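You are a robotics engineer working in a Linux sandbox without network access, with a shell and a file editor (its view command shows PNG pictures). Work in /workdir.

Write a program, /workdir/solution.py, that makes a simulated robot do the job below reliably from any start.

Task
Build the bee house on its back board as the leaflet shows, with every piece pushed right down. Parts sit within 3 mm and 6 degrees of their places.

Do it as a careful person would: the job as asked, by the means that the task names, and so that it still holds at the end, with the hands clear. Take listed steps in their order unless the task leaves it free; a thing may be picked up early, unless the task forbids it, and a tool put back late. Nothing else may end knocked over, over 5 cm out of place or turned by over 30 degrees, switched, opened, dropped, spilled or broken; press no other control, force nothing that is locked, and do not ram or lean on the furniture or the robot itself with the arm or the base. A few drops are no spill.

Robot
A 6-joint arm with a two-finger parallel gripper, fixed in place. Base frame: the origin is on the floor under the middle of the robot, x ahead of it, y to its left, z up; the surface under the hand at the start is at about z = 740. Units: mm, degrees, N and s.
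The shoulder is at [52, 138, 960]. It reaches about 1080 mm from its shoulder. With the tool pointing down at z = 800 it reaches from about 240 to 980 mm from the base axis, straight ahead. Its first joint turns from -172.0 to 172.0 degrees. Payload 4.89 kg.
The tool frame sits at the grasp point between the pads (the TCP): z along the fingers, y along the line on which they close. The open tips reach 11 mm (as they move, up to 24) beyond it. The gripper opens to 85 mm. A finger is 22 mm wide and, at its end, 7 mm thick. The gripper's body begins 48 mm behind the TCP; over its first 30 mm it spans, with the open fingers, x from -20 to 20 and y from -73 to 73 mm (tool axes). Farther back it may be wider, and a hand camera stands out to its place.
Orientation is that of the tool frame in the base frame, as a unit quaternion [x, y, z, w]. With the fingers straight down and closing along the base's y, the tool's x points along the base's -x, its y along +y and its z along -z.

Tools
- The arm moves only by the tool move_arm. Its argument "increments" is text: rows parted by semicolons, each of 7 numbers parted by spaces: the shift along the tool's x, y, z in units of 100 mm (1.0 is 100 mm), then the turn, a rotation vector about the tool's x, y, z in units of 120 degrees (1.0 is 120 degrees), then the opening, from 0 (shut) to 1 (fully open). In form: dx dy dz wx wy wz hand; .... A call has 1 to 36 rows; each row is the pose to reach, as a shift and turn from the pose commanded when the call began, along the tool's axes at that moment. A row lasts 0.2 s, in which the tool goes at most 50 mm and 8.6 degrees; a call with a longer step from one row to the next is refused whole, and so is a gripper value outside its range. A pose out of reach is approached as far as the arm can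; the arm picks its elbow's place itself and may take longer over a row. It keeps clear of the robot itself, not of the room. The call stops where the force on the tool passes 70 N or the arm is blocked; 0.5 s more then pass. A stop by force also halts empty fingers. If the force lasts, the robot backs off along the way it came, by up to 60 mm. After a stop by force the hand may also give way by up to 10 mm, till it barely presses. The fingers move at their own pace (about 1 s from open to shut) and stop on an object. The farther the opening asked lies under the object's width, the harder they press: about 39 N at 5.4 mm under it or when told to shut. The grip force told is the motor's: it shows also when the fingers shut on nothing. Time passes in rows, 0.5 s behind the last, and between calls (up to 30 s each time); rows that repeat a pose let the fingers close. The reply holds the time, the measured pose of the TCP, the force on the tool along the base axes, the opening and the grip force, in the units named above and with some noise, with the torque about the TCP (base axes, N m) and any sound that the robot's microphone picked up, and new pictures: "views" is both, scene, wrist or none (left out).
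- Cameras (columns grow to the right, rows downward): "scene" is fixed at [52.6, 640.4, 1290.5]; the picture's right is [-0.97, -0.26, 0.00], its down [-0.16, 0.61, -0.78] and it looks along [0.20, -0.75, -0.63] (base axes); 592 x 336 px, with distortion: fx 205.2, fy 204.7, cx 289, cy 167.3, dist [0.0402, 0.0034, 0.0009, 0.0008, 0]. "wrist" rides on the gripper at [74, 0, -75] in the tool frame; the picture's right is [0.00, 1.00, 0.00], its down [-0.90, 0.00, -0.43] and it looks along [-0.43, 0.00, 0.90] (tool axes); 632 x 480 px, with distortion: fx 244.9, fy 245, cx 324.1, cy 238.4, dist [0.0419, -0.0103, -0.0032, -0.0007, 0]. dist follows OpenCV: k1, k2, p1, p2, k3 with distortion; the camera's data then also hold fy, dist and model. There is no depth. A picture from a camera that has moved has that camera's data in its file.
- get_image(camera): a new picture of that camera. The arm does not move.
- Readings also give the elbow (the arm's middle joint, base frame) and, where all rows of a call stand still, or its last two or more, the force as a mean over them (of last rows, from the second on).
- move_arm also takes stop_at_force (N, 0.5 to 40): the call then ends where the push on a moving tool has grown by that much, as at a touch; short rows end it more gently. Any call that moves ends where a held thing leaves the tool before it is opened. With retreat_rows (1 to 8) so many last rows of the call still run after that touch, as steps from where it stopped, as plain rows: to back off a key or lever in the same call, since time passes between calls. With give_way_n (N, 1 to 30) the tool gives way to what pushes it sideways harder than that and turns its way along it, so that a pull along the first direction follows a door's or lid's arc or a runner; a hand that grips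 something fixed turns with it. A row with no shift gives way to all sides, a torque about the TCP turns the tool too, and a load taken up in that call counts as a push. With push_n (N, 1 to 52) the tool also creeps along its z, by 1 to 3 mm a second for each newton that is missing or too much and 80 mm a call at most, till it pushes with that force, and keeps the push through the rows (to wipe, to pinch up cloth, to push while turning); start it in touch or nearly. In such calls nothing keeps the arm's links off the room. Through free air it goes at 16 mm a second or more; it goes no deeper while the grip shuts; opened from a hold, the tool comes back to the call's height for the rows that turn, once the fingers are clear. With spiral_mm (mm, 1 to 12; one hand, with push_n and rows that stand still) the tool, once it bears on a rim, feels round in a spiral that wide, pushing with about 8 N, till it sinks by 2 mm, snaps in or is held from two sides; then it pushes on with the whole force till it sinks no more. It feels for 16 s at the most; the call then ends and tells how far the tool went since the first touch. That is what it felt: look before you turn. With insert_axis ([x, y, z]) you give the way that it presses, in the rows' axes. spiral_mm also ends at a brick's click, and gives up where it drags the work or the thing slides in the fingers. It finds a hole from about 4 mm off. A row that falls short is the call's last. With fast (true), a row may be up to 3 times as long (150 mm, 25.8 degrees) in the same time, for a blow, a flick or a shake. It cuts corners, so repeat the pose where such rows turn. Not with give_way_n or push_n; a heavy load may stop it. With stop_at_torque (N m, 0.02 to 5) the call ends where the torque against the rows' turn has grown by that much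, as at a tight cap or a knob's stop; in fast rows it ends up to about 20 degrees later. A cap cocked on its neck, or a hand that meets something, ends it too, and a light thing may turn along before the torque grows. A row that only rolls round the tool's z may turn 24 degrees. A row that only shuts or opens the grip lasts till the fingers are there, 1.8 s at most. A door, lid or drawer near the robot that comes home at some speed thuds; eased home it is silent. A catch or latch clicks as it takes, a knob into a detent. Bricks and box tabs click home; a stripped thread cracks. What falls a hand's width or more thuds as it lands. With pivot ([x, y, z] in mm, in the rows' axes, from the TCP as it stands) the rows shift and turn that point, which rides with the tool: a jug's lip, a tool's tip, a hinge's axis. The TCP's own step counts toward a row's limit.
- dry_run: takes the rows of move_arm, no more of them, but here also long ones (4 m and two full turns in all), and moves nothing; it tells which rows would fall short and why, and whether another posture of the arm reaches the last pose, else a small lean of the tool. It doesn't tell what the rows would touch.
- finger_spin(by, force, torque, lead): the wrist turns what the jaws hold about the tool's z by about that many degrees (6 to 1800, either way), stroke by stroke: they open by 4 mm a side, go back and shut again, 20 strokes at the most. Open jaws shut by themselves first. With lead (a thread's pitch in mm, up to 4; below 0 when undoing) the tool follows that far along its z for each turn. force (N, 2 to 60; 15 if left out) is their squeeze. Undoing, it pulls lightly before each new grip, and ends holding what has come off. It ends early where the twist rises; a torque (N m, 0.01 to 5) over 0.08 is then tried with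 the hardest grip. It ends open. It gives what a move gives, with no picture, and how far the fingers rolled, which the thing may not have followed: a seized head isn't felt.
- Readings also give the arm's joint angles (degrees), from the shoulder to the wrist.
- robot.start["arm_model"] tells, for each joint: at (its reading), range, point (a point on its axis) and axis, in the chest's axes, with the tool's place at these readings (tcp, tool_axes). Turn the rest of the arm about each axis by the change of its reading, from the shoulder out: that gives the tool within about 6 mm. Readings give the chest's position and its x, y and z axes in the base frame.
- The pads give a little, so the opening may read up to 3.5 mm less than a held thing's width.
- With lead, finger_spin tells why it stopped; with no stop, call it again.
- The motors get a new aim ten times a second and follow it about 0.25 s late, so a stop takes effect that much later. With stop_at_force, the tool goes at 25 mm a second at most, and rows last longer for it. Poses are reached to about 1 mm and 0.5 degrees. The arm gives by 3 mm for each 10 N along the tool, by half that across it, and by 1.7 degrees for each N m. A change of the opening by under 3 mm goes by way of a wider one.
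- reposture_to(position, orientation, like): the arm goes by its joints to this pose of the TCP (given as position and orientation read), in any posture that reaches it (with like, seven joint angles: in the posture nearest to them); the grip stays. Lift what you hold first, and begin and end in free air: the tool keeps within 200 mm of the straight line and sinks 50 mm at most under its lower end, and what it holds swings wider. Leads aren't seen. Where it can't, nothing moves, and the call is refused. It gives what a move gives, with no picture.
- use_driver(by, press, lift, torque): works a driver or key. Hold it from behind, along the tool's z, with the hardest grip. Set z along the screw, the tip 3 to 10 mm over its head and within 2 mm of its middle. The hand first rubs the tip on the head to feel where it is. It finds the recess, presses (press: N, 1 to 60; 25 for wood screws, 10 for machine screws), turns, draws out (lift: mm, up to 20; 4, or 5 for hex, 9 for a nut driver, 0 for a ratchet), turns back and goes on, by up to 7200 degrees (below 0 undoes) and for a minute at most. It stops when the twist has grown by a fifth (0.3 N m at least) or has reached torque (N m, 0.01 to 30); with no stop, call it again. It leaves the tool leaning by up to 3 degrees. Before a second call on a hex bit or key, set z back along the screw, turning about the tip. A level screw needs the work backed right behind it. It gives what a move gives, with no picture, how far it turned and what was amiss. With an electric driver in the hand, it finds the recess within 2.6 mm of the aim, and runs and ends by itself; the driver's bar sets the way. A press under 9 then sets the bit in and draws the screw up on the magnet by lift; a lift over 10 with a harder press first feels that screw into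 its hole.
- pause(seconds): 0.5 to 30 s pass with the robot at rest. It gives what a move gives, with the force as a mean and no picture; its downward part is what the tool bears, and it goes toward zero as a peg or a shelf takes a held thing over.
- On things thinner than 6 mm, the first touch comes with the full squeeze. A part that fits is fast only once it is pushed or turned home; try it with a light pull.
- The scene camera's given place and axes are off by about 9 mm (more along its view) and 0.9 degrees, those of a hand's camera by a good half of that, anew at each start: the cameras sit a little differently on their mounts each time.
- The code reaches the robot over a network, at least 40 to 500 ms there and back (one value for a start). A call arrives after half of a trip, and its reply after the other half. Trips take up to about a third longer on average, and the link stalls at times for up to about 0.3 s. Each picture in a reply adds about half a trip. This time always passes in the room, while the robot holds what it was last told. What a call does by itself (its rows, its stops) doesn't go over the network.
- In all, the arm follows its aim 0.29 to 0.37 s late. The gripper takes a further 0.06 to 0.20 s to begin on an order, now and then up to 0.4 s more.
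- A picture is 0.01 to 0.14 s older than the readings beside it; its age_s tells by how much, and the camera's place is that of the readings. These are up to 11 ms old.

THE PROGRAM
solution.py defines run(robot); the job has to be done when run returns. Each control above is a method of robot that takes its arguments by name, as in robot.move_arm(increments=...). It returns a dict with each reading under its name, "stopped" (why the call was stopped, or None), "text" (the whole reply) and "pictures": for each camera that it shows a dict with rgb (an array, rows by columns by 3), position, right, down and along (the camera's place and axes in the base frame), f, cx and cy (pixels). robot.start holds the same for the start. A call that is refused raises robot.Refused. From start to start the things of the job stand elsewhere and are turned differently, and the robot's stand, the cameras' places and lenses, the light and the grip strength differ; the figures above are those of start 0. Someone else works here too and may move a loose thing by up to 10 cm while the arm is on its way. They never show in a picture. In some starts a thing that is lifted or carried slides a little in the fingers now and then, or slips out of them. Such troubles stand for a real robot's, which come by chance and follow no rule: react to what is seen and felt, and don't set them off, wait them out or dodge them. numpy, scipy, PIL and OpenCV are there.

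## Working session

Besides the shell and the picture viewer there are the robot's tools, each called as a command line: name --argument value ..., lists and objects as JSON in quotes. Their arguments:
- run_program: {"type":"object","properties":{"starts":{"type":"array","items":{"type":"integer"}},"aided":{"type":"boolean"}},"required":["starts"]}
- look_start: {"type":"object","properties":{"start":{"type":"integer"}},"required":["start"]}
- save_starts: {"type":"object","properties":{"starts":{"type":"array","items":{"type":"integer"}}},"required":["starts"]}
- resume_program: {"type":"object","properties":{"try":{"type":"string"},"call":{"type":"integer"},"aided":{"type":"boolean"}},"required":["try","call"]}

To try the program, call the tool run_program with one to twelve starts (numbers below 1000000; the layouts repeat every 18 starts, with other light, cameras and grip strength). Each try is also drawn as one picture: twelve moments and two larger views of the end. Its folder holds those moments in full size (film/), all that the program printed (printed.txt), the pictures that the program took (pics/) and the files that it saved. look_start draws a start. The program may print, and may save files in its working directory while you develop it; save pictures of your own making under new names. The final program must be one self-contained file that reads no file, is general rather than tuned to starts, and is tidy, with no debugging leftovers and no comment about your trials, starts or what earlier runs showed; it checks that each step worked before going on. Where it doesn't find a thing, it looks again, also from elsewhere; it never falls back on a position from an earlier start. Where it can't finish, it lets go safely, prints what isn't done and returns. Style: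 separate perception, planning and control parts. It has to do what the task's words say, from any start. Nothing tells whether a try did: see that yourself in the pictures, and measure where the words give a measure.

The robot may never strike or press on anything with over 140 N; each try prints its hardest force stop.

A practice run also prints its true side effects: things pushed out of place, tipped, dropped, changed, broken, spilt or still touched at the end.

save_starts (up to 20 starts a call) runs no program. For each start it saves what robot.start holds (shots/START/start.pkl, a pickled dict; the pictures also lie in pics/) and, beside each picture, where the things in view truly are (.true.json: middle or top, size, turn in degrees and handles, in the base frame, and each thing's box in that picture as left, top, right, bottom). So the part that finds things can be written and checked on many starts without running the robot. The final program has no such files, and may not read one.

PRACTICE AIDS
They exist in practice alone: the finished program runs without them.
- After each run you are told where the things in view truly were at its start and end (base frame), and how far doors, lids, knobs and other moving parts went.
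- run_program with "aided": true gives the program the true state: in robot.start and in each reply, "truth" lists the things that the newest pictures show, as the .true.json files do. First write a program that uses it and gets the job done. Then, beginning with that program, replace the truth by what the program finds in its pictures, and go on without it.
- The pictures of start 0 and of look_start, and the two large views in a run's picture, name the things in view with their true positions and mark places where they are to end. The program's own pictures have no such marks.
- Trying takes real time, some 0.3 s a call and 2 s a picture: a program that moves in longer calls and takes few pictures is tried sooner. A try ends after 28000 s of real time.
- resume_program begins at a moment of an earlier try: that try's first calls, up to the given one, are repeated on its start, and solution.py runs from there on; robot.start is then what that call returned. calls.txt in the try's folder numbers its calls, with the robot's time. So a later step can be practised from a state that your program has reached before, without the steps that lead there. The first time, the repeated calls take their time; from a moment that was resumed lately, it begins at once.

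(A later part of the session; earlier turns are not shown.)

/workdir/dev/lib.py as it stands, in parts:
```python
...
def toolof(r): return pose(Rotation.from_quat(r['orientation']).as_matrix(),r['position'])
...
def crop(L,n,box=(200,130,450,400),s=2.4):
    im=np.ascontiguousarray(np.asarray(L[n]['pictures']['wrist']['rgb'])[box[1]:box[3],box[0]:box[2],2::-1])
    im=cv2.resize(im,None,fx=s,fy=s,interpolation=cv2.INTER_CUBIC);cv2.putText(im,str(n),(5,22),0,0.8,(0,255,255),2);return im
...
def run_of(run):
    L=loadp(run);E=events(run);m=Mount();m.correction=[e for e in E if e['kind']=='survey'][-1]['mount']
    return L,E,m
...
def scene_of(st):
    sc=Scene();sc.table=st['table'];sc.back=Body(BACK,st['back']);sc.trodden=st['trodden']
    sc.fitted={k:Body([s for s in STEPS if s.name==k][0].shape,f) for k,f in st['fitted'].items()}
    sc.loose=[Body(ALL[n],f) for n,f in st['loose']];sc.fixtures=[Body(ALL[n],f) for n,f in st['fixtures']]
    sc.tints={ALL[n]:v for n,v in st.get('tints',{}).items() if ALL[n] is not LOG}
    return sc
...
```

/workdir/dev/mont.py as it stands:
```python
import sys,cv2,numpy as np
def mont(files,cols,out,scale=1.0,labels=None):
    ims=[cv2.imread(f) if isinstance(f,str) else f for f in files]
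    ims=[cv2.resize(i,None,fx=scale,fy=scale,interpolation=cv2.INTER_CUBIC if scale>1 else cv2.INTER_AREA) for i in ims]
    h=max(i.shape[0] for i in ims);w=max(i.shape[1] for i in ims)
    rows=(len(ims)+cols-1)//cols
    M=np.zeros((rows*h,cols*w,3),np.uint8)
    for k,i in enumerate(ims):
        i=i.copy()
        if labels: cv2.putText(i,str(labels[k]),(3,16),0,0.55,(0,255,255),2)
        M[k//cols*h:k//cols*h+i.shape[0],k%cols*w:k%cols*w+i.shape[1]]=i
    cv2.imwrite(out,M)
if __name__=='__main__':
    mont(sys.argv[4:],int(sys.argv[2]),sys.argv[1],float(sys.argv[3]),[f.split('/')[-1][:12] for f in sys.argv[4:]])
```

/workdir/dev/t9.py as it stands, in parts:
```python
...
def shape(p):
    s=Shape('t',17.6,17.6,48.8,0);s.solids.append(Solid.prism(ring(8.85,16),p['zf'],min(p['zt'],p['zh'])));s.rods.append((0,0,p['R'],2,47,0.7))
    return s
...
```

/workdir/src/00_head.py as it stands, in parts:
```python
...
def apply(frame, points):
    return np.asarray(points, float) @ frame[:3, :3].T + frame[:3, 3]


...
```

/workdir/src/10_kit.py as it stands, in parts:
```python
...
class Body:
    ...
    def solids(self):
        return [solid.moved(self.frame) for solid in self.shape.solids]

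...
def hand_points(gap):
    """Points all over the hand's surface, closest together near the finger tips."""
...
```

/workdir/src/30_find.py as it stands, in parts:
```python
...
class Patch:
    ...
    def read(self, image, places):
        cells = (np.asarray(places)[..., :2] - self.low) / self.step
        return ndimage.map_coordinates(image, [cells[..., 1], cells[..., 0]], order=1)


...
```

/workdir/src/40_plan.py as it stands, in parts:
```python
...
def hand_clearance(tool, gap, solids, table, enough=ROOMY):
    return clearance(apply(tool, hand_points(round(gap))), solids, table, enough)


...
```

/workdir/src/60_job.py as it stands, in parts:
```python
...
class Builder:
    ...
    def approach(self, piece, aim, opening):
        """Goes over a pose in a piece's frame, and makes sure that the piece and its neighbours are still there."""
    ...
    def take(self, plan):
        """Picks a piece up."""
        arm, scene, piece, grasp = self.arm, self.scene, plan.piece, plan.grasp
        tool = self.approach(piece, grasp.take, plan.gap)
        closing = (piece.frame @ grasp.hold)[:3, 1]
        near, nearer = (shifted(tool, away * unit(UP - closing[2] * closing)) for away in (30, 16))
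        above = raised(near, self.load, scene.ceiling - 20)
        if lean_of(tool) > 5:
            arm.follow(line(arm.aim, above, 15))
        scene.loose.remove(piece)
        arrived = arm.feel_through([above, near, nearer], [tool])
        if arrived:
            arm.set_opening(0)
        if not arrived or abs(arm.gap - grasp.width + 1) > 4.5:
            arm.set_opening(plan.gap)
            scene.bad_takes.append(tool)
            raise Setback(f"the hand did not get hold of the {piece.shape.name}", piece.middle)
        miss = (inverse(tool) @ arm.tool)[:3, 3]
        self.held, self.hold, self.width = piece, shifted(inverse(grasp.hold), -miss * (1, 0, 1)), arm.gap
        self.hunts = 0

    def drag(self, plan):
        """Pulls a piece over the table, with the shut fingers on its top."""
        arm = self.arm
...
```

```bash
cd /workdir; python3 - <<'E'
def sub(f,a,b):
    s=open(f).read(); assert s.count(a)==1,(f,a,s.count(a)); open(f,'w').write(s.replace(a,b))
J='src/60_job.py'
sub(J,'''        tool = self.approach(piece, grasp.take, plan.gap)
''','''        scene.bad_takes.append(piece.frame @ grasp.take)    # until it has worked
        tool = self.approach(piece, grasp.take, plan.gap)
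''')
sub(J,'''            scene.bad_takes.append(tool)
''','')
sub(J,'''        self.hunts = 0

''','''        self.hunts = 0
        scene.bad_takes.pop()

''')
E
for r in 73 74 76 70 71; do echo == $r; cat runs/014_start$r/printed.txt; done; grep -n "SETBACK\|INJECTED" runs/014_start7[346]/trace.txt | cut -c1-150
```

```text
== 73
nesting block: the hand did not get hold of the nesting block
bamboo tube 1: the bamboo tube slipped out
bamboo tube 5: the bamboo tube slipped out
bamboo tube 5: the bamboo tube slipped out
right log: the drilled log slipped out
left roof: the roof board slipped out
The bee house is built.
calls 374
== 74
nesting block: the nesting block slipped out
bamboo tube 1: the bamboo tube slipped out
bamboo tube 3: the bamboo tube slipped out
bamboo tube 4: the bamboo tube slipped out
left log: the drilled log slipped out
left log: the drilled log slipped out
right log: something is in the way on the table
right log: the drilled log slipped out
right side: the side board slipped out
ridge post: the ridge post slipped out
The bee house is built.
calls 442
== 76
nesting block: the nesting block slipped out
nesting block: the nesting block slipped out
nesting block: the nesting block slipped out
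nesting block: the nesting block slipped out
left log: the drilled log slipped out
The bee house is built.
calls 296
== 70
bamboo tube 2: the bamboo tube slipped out
bamboo tube 5: the bamboo tube slipped out
bamboo tube 7: the bamboo tube slipped out
left log: the drilled log slipped out
left log: the drilled log slipped out
The bee house is built.
calls 369
== 71
nesting block: the bamboo tube is not where it was
nesting block: the nesting block slipped out
bamboo tube 5: the bamboo tube slipped out
left log: the drilled log slipped out
left log: the drilled log slipped out
pine cone: the pine cone slipped out
The bee house is built.
calls 334
runs/014_start73/trace.txt:35:   # SETBACK the hand did not get hold of the nesting block [617.11  -3.39 753.86]
runs/014_start73/trace.txt:76:   # INJECTED DROP at row 11
runs/014_start73/trace.txt:80:   # SETBACK the bamboo tube slipped out [808.8  132.12 867.26]
runs/014_start73/trace.txt:166:   # INJECTED DROP at row 3
runs/014_start73/trace.txt:170:   # SETBACK the bamboo tube slipped out [575.85 236.91 844.14]
runs/014_start73/trace.txt:185:   # INJECTED DROP at row 3
runs/014_start73/trace.txt:189:   # SETBACK the bamboo tube slipped out [880.8   39.46 844.45]
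runs/014_start73/trace.txt:301:   # INJECTED DROP at row 22
runs/014_start73/trace.txt:305:   # SETBACK the drilled log slipped out [821.09 130.82 867.86]
runs/014_start73/trace.txt:512:   # INJECTED DROP at row 15
runs/014_start73/trace.txt:516:   # SETBACK the roof board slipped out [800.49 315.82 870.36]
runs/014_start74/trace.txt:36:   # INJECTED DROP at row 6
runs/014_start74/trace.txt:40:   # SETBACK the nesting block slipped out [681.02  88.29 857.24]
runs/014_start74/trace.txt:75:   # INJECTED DROP at row 9
runs/014_start74/trace.txt:79:   # SETBACK the bamboo tube slipped out [658.97 328.93 867.64]
runs/014_start74/trace.txt:133:   # INJECTED DROP at row 11
runs/014_start74/trace.txt:137:   # SETBACK the bamboo tube slipped out [813.23  85.81 867.64]
runs/014_start74/trace.txt:169:   # INJECTED DROP at row 20
runs/014_start74/trace.txt:173:   # SETBACK the bamboo tube slipped out [739.44 238.25 867.64]
runs/014_start74/trace.txt:273:   # SETBACK the drilled log slipped out [762.97  28.43 868.24]
runs/014_start74/trace.txt:322:   # INJECTED DROP at row 13
runs/014_start74/trace.txt:326:   # SETBACK the drilled log slipped out [725.64 278.03 868.24]
runs/014_start74/trace.txt:379:   # SETBACK something is in the way on the table [575.   300.   740.24]
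runs/014_start74/trace.txt:410:   # SETBACK the drilled log slipped out [625.4  150.03 822.39]
runs/014_start74/trace.txt:536:   # SETBACK the side board slipped out [600.29 449.75 813.43]
runs/014_start74/trace.txt:602:   # SETBACK the ridge post slipped out [675.03 450.03 863.59]
runs/014_start76/trace.txt:36:   # INJECTED DROP at row 16
runs/014_start76/trace.txt:40:   # SETBACK the nesting block slipped out [481.98 286.05 857.16]
runs/014_start76/trace.txt:56:   # INJECTED DROP at row 11
runs/014_start76/trace.txt:60:   # SETBACK the nesting block slipped out [500.34 304.27 870.68]
runs/014_start76/trace.txt:76:   # INJECTED DROP at row 12
runs/014_start76/trace.txt:80:   # SETBACK the nesting block slipped out [519.95 327.08 868.71]
runs/014_start76/trace.txt:96:   # INJECTED DROP at row 13
runs/014_start76/trace.txt:100:   # SETBACK the nesting block slipped out [521.51 326.51 869.2 ]
runs/014_start76/trace.txt:234:   # INJECTED DROP at row 25
runs/014_start76/trace.txt:238:   # SETBACK the drilled log slipped out [609.3  294.13 868.16]
```

```bash
cd /workdir; sed -n 28,56p runs/014_start73/trace.txt | cut -c1-220; echo; sed -n 262,275p runs/014_start74/trace.txt | cut -c1-220; echo; sed -n 360,412p runs/014_start74/trace.txt | grep -v "^[0-9]* t=[0-9.]* n=[5-7] {}" | cut -c1-220;  echo; sed -n 525,537p runs/014_start74/trace.txt | cut -c1-220;  echo; sed -n 590,603p runs/014_start74/trace.txt | cut -c1-220
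```

```text
   # survey 739.86 [ 4.76 -5.09  6.2 ] {} ['tube rack', 'leaflet'] 0.76
   # ===== nesting block
   # plan nesting block [616.86  -4.03 753.86] hold [ 0.    0.   26.99] lean 0.00 gap 82 to [726.5  217.81 757.86] [ 0.   68.    0.56] 0.71
28 t=142.1 n=24 {} p=[617.2, -5.0, 868.0] F=[-0.8, 0.4, 0.1] gap=82.4 g=0.0  
29 t=147.6 n=21 {'stop_at_force': 6.0} p=[616.4, -3.2, 782.3] F=[0.2, -0.4, 0.7] gap=82.4 g=0.0  
30 t=149.2 n=4 {'stop_at_force': 6.0} p=[616.9, -4.9, 779.7] F=[0.4, -1.3, 1.8] gap=82.4 g=0.4 stopped in row 4: the force on the tool changed by as much a 
31 t=150.4 n=1 {} p=[616.4, -3.5, 779.9] F=[-0.3, -0.6, 0.9] gap=82.4 g=0.0  
   # SETBACK the hand did not get hold of the nesting block [617.11  -3.39 753.86]
32 t=153.2 n=9 {} p=[615.1, -3.7, 866.4] F=[0.8, -0.2, 0.9] gap=82.4 g=0.1  
33 t=156.0 n=8 {} p=[746.9, 38.4, 950.0] F=[-0.1, -0.2, -0.2] gap=85.2 g=0.2  
34 t=158.4 n=6 {} p=[652.5, 115.8, 947.4] F=[-0.4, 0.0, 0.1] gap=85.2 g=0.1  
35 t=160.7 n=6 {} p=[541.6, 76.3, 946.2] F=[-1.1, -0.8, 0.0] gap=85.2 g=0.1  
36 t=163.1 n=6 {} p=[521.2, -42.6, 947.2] F=[0.6, 0.0, 0.3] gap=85.2 g=0.0  
37 t=165.5 n=6 {} p=[611.2, -119.7, 948.0] F=[0.3, -0.5, -0.1] gap=85.2 g=0.1  
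38 t=167.9 n=6 {} p=[723.4, -78.9, 949.2] F=[0.0, 0.4, 0.0] gap=85.2 g=0.1  
   # searched [617.11  -3.39 753.86] missing {} new [('nesting block', array([578.96,  54.29, 753.86]), 0, (0.94))] house [793.9  222.74 748.86]
   # ===== nesting block
   # plan nesting block [578.96  54.29 753.86] hold [ 0.    0.   26.99] lean 0.00 gap 82 to [726.57 218.04 757.86] [ 0.   68.    0.56] 0.72
39 t=173.2 n=10 {} p=[578.5, 56.1, 866.4] F=[0.5, 0.4, 0.3] gap=82.5 g=0.0  
40 t=178.7 n=21 {'stop_at_force': 6.0} p=[579.6, 55.8, 781.7] F=[0.0, -0.5, 1.0] gap=82.5 g=0.1  
41 t=180.4 n=4 {'stop_at_force': 6.0} p=[579.3, 53.3, 767.3] F=[-0.5, -0.1, 0.8] gap=82.5 g=0.0  
42 t=182.8 n=1 {} p=[579.0, 53.6, 767.4] F=[-0.1, -0.9, -0.3] gap=57.7 g=25.6  
   # took moved [ 0.21 -0.03  0.  ] q 0.98 miss [-0.57  0.    0.55]
43 t=189.7 n=29 {} p=[726.2, 218.0, 870.1] F=[-0.5, 0.0, -0.8] gap=57.7 g=25.8  
   # hold [ 0.32  0.49 -0.14] [ 0.45 -0.31 -0.08]
   # place [ 0.28 -0.87  0.  ] 0.03 carrier q 0.85 158.65
44 t=192.3 n=6 {'stop_at_force': 6.0} p=[725.5, 216.8, 847.6] F=[-0.5, -0.9, -1.3] gap=57.7 g=25.8  
45 t=194.5 n=6 {'stop_at_force': 6.0} p=[726.9, 217.4, 821.9] F=[0.5, -0.8, -1.2] gap=57.7 g=25.4  
46 t=196.2 n=4 {'stop_at_force': 6.0} p=[725.5, 217.2, 809.4] F=[0.3, 0.1, -1.2] gap=57.7 g=25.4  

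   # after True [0.55 0.   0.   0.  ] 0.93
   # ===== left log
   # plan drilled log [745.05 -90.82 765.24] hold [ 0.    0.   48.71] lean 0.00 gap 67 to [805.72 326.71 758.24] [ 0.   53.    0.03] 0.09
174 t=557.6 n=14 {} p=[745.7, -92.0, 863.3] F=[-0.4, -0.4, -0.1] gap=67.7 g=0.0  
175 t=561.7 n=16 {'stop_at_force': 6.0} p=[745.9, -91.2, 802.0] F=[-0.1, 0.0, 0.0] gap=67.3 g=0.1  
176 t=563.0 n=3 {'stop_at_force': 6.0} p=[744.7, -90.7, 788.8] F=[0.3, 1.2, 0.3] gap=67.3 g=0.0  
177 t=565.3 n=1 {} p=[744.7, -90.8, 788.9] F=[0.4, 0.2, 0.1] gap=40.2 g=25.9  
   # took moved [0.3  0.15 0.  ] q 0.98 miss [-0.55  0.   -0.05]
178 t=569.9 n=27 {} p=[778.5, 156.0, 892.2] F=[-0.1, 0.2, 0.4] gap=0.0 g=21.0 stopped in row 20: the held thing left the tool; the command heard: thud
179 t=571.2 n=1 {} p=[778.2, 152.9, 892.3] F=[0.6, -0.3, 0.3] gap=10.0 g=0.0  
180 t=572.9 n=5 {} p=[776.8, 152.5, 961.9] F=[0.0, 0.4, 0.2] gap=10.0 g=0.1  
   # SETBACK the drilled log slipped out [762.97  28.43 868.24]
181 t=574.9 n=6 {} p=[871.7, 101.9, 950.1] F=[0.1, -0.9, -0.4] gap=85.1 g=0.1  
182 t=577.0 n=6 {} p=[760.7, 142.7, 949.3] F=[-0.1, -0.2, 0.4] gap=85.1 g=0.0  

247 t=835.6 n=4 {'stop_at_force': 6.0} p=[805.0, 327.4, 831.0] F=[0.8, -0.5, 0.0] gap=40.5 g=26.0  
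248 t=838.2 n=8 {'stop_at_force': 9.0} p=[804.6, 326.3, 807.4] F=[0.3, 0.8, -0.1] gap=40.5 g=25.5 stopped in row 8: the force on the tool changed by as much a 
   # lowered 0.65 [ 0.04 -0.52  0.65]
249 t=841.0 n=8 {} p=[802.4, 325.1, 867.5] F=[0.8, 0.5, -0.9] gap=50.7 g=0.1  
   # after True [0.32 0.   0.45 0.  ] 0.95
   # ===== right log
   # plan drilled log [590.41 221.43 761.31] hold [-16.48   3.69  33.81] lean 36.91 gap 67 to [575.   300.   740.24] [ 0.   53.    0.21] 2.33
250 t=844.4 n=10 {} p=[539.9, 221.9, 865.2] F=[0.1, 0.5, -0.1] gap=66.9 g=0.1  
251 t=846.0 n=4 {} p=[582.1, 222.6, 845.5] F=[0.1, -0.6, 0.2] gap=66.9 g=0.2  
252 t=849.6 n=14 {'stop_at_force': 6.0} p=[581.0, 223.3, 794.6] F=[0.1, 0.7, -0.4] gap=66.9 g=0.0  
253 t=851.2 n=4 {'stop_at_force': 6.0} p=[580.9, 221.3, 778.1] F=[0.3, 0.2, 0.2] gap=66.9 g=0.0  
254 t=852.8 n=1 {} p=[580.8, 221.2, 778.2] F=[-1.0, 0.2, 0.8] gap=40.5 g=25.0  
   # took moved [-0.87  0.72  0.  ] q 0.78 miss [-0.95  0.    0.15]
   # set down [575.   300.   740.24]
255 t=858.1 n=23 {} p=[591.1, 299.3, 877.6] F=[0.0, -0.1, -0.4] gap=40.5 g=25.6  
   # hold [0.13 0.31 0.26] [ 1.89 -2.63 -1.51]
256 t=863.5 n=29 {'stop_at_force': 4} p=[591.0, 298.9, 789.2] F=[0.2, -0.2, -0.6] gap=40.5 g=26.0 stopped in row 23: the force on the tool changed by as much  
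257 t=866.3 n=10 {} p=[592.7, 298.3, 876.7] F=[0.2, -0.4, -1.2] gap=40.5 g=25.8  
   # hold [-0.04 -0.37  0.21] [ 0.26 -0.06 -0.06]
   # SETBACK something is in the way on the table [575.   300.   740.24]
258 t=868.9 n=9 {} p=[708.2, 340.4, 947.5] F=[-0.4, 0.6, -0.1] gap=40.5 g=26.2  
   # hold [-0.55  0.01  0.13] [ 0.09 -0.2   0.01]
   # hold [ 0.21 -0.06 -0.16] [-0.   -0.04  0.01]
   # hold [ 0.11  0.19 -0.29] [-0.   -0.02 -0.01]
   # hold [ 0.04 -0.04 -0.05] [0.02 0.07 0.07]
   # hold [-0.09 -0.15 -0.04] [-0.13 -0.09 -0.11]
   # hold [-0.08 -0.23  0.28] [0.16 0.08 0.1 ]
   # house q 0.61 1499.15
   # searched [575.   300.   740.24] missing {} new [] house [796.76 296.74 749.24]
   # ===== right log
   # set down [625.   150.   740.24]
264 t=884.3 n=9 {} p=[643.3, 148.3, 877.8] F=[-0.4, -0.4, -0.6] gap=40.5 g=25.6  
   # hold [0.35 0.38 0.16] [-0.06  0.26 -0.02]
265 t=890.3 n=29 {'stop_at_force': 4} p=[642.3, 150.2, 774.6] F=[-0.2, -0.4, 0.4] gap=40.5 g=25.3 stopped in row 27: the force on the tool changed by as much  
266 t=893.5 n=10 {} p=[642.6, 149.3, 865.8] F=[-0.2, 0.1, -0.1] gap=50.9 g=0.0  
   # ===== right log
   # plan drilled log [625.04 150.16 765.24] hold [ 0.    0.   48.71] lean 0.00 gap 67 to [800.4  266.37 758.24] [ 0.   53.    0.06] 0.08
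267 t=896.3 n=9 {} p=[624.2, 150.0, 867.7] F=[0.2, 0.7, 0.6] gap=66.6 g=0.1  
268 t=900.3 n=16 {'stop_at_force': 6.0} p=[624.8, 151.0, 804.7] F=[1.4, -0.8, 0.5] gap=66.6 g=0.1  
269 t=901.9 n=4 {'stop_at_force': 6.0} p=[623.8, 148.2, 788.9] F=[-0.8, 0.4, -0.2] gap=66.6 g=0.1  
270 t=904.1 n=1 {} p=[623.8, 148.3, 789.1] F=[-0.2, -0.8, -0.4] gap=42.0 g=25.8  
   # took moved [-0.61 -0.4   0.  ] q 0.90 miss [-1.    0.    0.15]
271 t=906.9 n=20 {} p=[624.1, 147.8, 888.9] F=[0.5, -1.3, 0.0] gap=0.0 g=20.0 stopped in row 11: the held thing left the tool; the command 
272 t=908.3 n=1 {} p=[624.0, 147.6, 888.9] F=[0.1, 0.0, -0.2] gap=10.0 g=0.0  
   # SETBACK the drilled log slipped out [625.4  150.03 822.39]

345 t=1105.2 n=9 {} p=[596.8, 451.5, 866.3] F=[0.5, -0.5, -0.4] gap=26.5 g=0.1  
   # ===== right side
   # plan side board [600.82 449.55 767.74] hold [ 8.78  0.   56.01] lean 0.00 gap 40 to [747.83 230.   758.24] [ 0. 26.  0.] 0.23
346 t=1106.9 n=4 {} p=[591.6, 451.6, 866.6] F=[0.2, 0.1, -0.5] gap=40.5 g=0.0  
347 t=1110.6 n=14 {'stop_at_force': 6.0} p=[591.3, 452.3, 812.0] F=[-0.4, 0.4, -0.2] gap=40.5 g=0.1  
348 t=1112.2 n=4 {'stop_at_force': 6.0} p=[591.3, 449.1, 796.3] F=[-0.1, -0.4, -0.2] gap=40.5 g=0.1  
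349 t=1113.8 n=1 {} p=[591.2, 449.1, 796.4] F=[-0.4, 0.4, 0.2] gap=16.0 g=26.3  
   # took moved [-0.69  0.2   0.  ] q 1.00 miss [-0.15  0.    0.15]
350 t=1116.4 n=22 {} p=[590.5, 448.2, 889.1] F=[0.4, -0.1, -0.2] gap=0.1 g=19.3 stopped in row 10: the held thing left the tool; the command 
351 t=1117.8 n=1 {} p=[590.5, 448.2, 889.0] F=[0.7, -0.2, 0.7] gap=10.0 g=0.2  
352 t=1119.6 n=5 {} p=[589.2, 448.7, 959.6] F=[1.7, 0.1, -0.3] gap=10.0 g=0.0  
   # SETBACK the side board slipped out [600.29 449.75 813.43]
353 t=1121.7 n=7 {} p=[737.8, 448.7, 950.6] F=[0.4, 0.2, 0.0] gap=85.2 g=0.1  

   # house q 0.61 96.00
386 t=1247.5 n=3 {} p=[956.7, 390.4, 848.1] F=[-0.2, 0.1, 0.3] gap=52.2 g=0.0  
387 t=1249.9 n=8 {'stop_at_force': 6.0} p=[956.9, 388.7, 819.9] F=[-0.2, 0.4, 0.2] gap=52.2 g=0.1  
388 t=1251.5 n=4 {'stop_at_force': 6.0} p=[958.3, 388.0, 804.9] F=[-0.7, 0.2, 0.4] gap=52.2 g=0.1  
389 t=1253.0 n=1 {} p=[958.3, 388.0, 805.1] F=[0.4, 0.1, 0.7] gap=16.0 g=25.8  
   # took moved [0.36 0.05 0.  ] q 1.00 miss [0.68 0.   0.57]
   # set down [675.   450.   740.24]
390 t=1258.4 n=23 {} p=[665.2, 449.4, 908.9] F=[-0.6, -0.2, 0.2] gap=16.0 g=26.0  
   # hold [-0.29  0.06 -0.65] [-0.18  0.27  0.11]
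391 t=1260.7 n=28 {'stop_at_force': 4} p=[665.6, 449.6, 885.3] F=[1.1, 0.4, 0.2] gap=0.0 g=20.6 stopped in row 8: the held thing left the tool; the commande heard: thud
392 t=1262.0 n=1 {} p=[665.6, 449.6, 885.4] F=[0.0, -0.4, 0.3] gap=10.2 g=0.0  
393 t=1263.8 n=5 {} p=[665.8, 449.8, 955.5] F=[-0.8, 1.2, 0.0] gap=10.2 g=0.2  
   # SETBACK the ridge post slipped out [675.03 450.03 863.59]
394 t=1265.8 n=6 {} p=[778.5, 479.0, 948.1] F=[-1.0, 0.1, -0.3] gap=85.4 g=0.0  
```

```bash
cd /workdir; cat > dev/t43.py <<'E'
exec(open('dev/lib.py').read())
L,E,m=run_of('runs/014_start74')
e=[e for e in E if e['kind']=='advance' and e['n']==249][0]
sc=scene_of(e['scene'])
T=toolof(L[256]);print(T)
for b in sc.bodies:
    c=hand_clearance(T,40,b.solids(),-1e9,100)
    if c<40: print(b.shape.name,b.middle,c)
print(L[256]['text'])
P=apply(T,hand_points(40));print(P[:,2].min())
ims=[crop(L,n,(0,0,632,480),1.0) for n in (255,257,264)]
mont(ims,3,'dev/a.png')
E
python3 dev/t43.py
```

```text
[[ -0.62   0.04  -0.79 591.  ]
 [  0.02   1.     0.03 298.9 ]
 [  0.79  -0.    -0.62 789.2 ]
 [  0.     0.     0.     1.  ]]
back board [796.9  296.34 749.24] 21.980222313358922
nesting block [728.64 301.07 772.24] 23.552593872565012
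bamboo tube [720.85 345.03 788.64] 14.738688642877833
bamboo tube [744.2  329.39 788.64] 23.871408584309847
bamboo tube [717.56 316.73 788.64] 11.748177760023395
bamboo tube [741.3  300.67 788.64] 23.882834036979716
bamboo tube [716.02 288.66 788.64] 11.862792327985971
bamboo tube [739.46 272.7  788.64] 23.899972215984462
bamboo tube [713.11 260.67 788.64] 10.351990312781936
drilled log [590.41 221.43 761.31] 18.152688712596273
time: 863.5
position: [591.0, 298.9, 789.2]
orientation: [0.017, 0.899, 0.008, -0.438]
ft_force: [0.2, -0.2, -0.6]
ft_torque: [-0.01, 0.0, 0.0]
finger_gap: 40.5
grasp_force: 26.0
joint angles: [12.1, 56.6, 0.0, 60.4, 65.8, 78.8, 8.9]
elbow: [406.8, 80.2, 1194.4]
joints allow a turn about the tool's z of: [160.0, -180.0]
chest position: [-0.2, 0.1, 959.9]
chest axes: [[1.0, 0.0, 0.0], [0.0, 1.0, 0.0], [0.0, 0.0, 1.0]]
stopped in row 23: the force on the tool changed by as much as was asked; the commanded pose now lies on the row's line, as far along as the tool got
766.8895357893523
```

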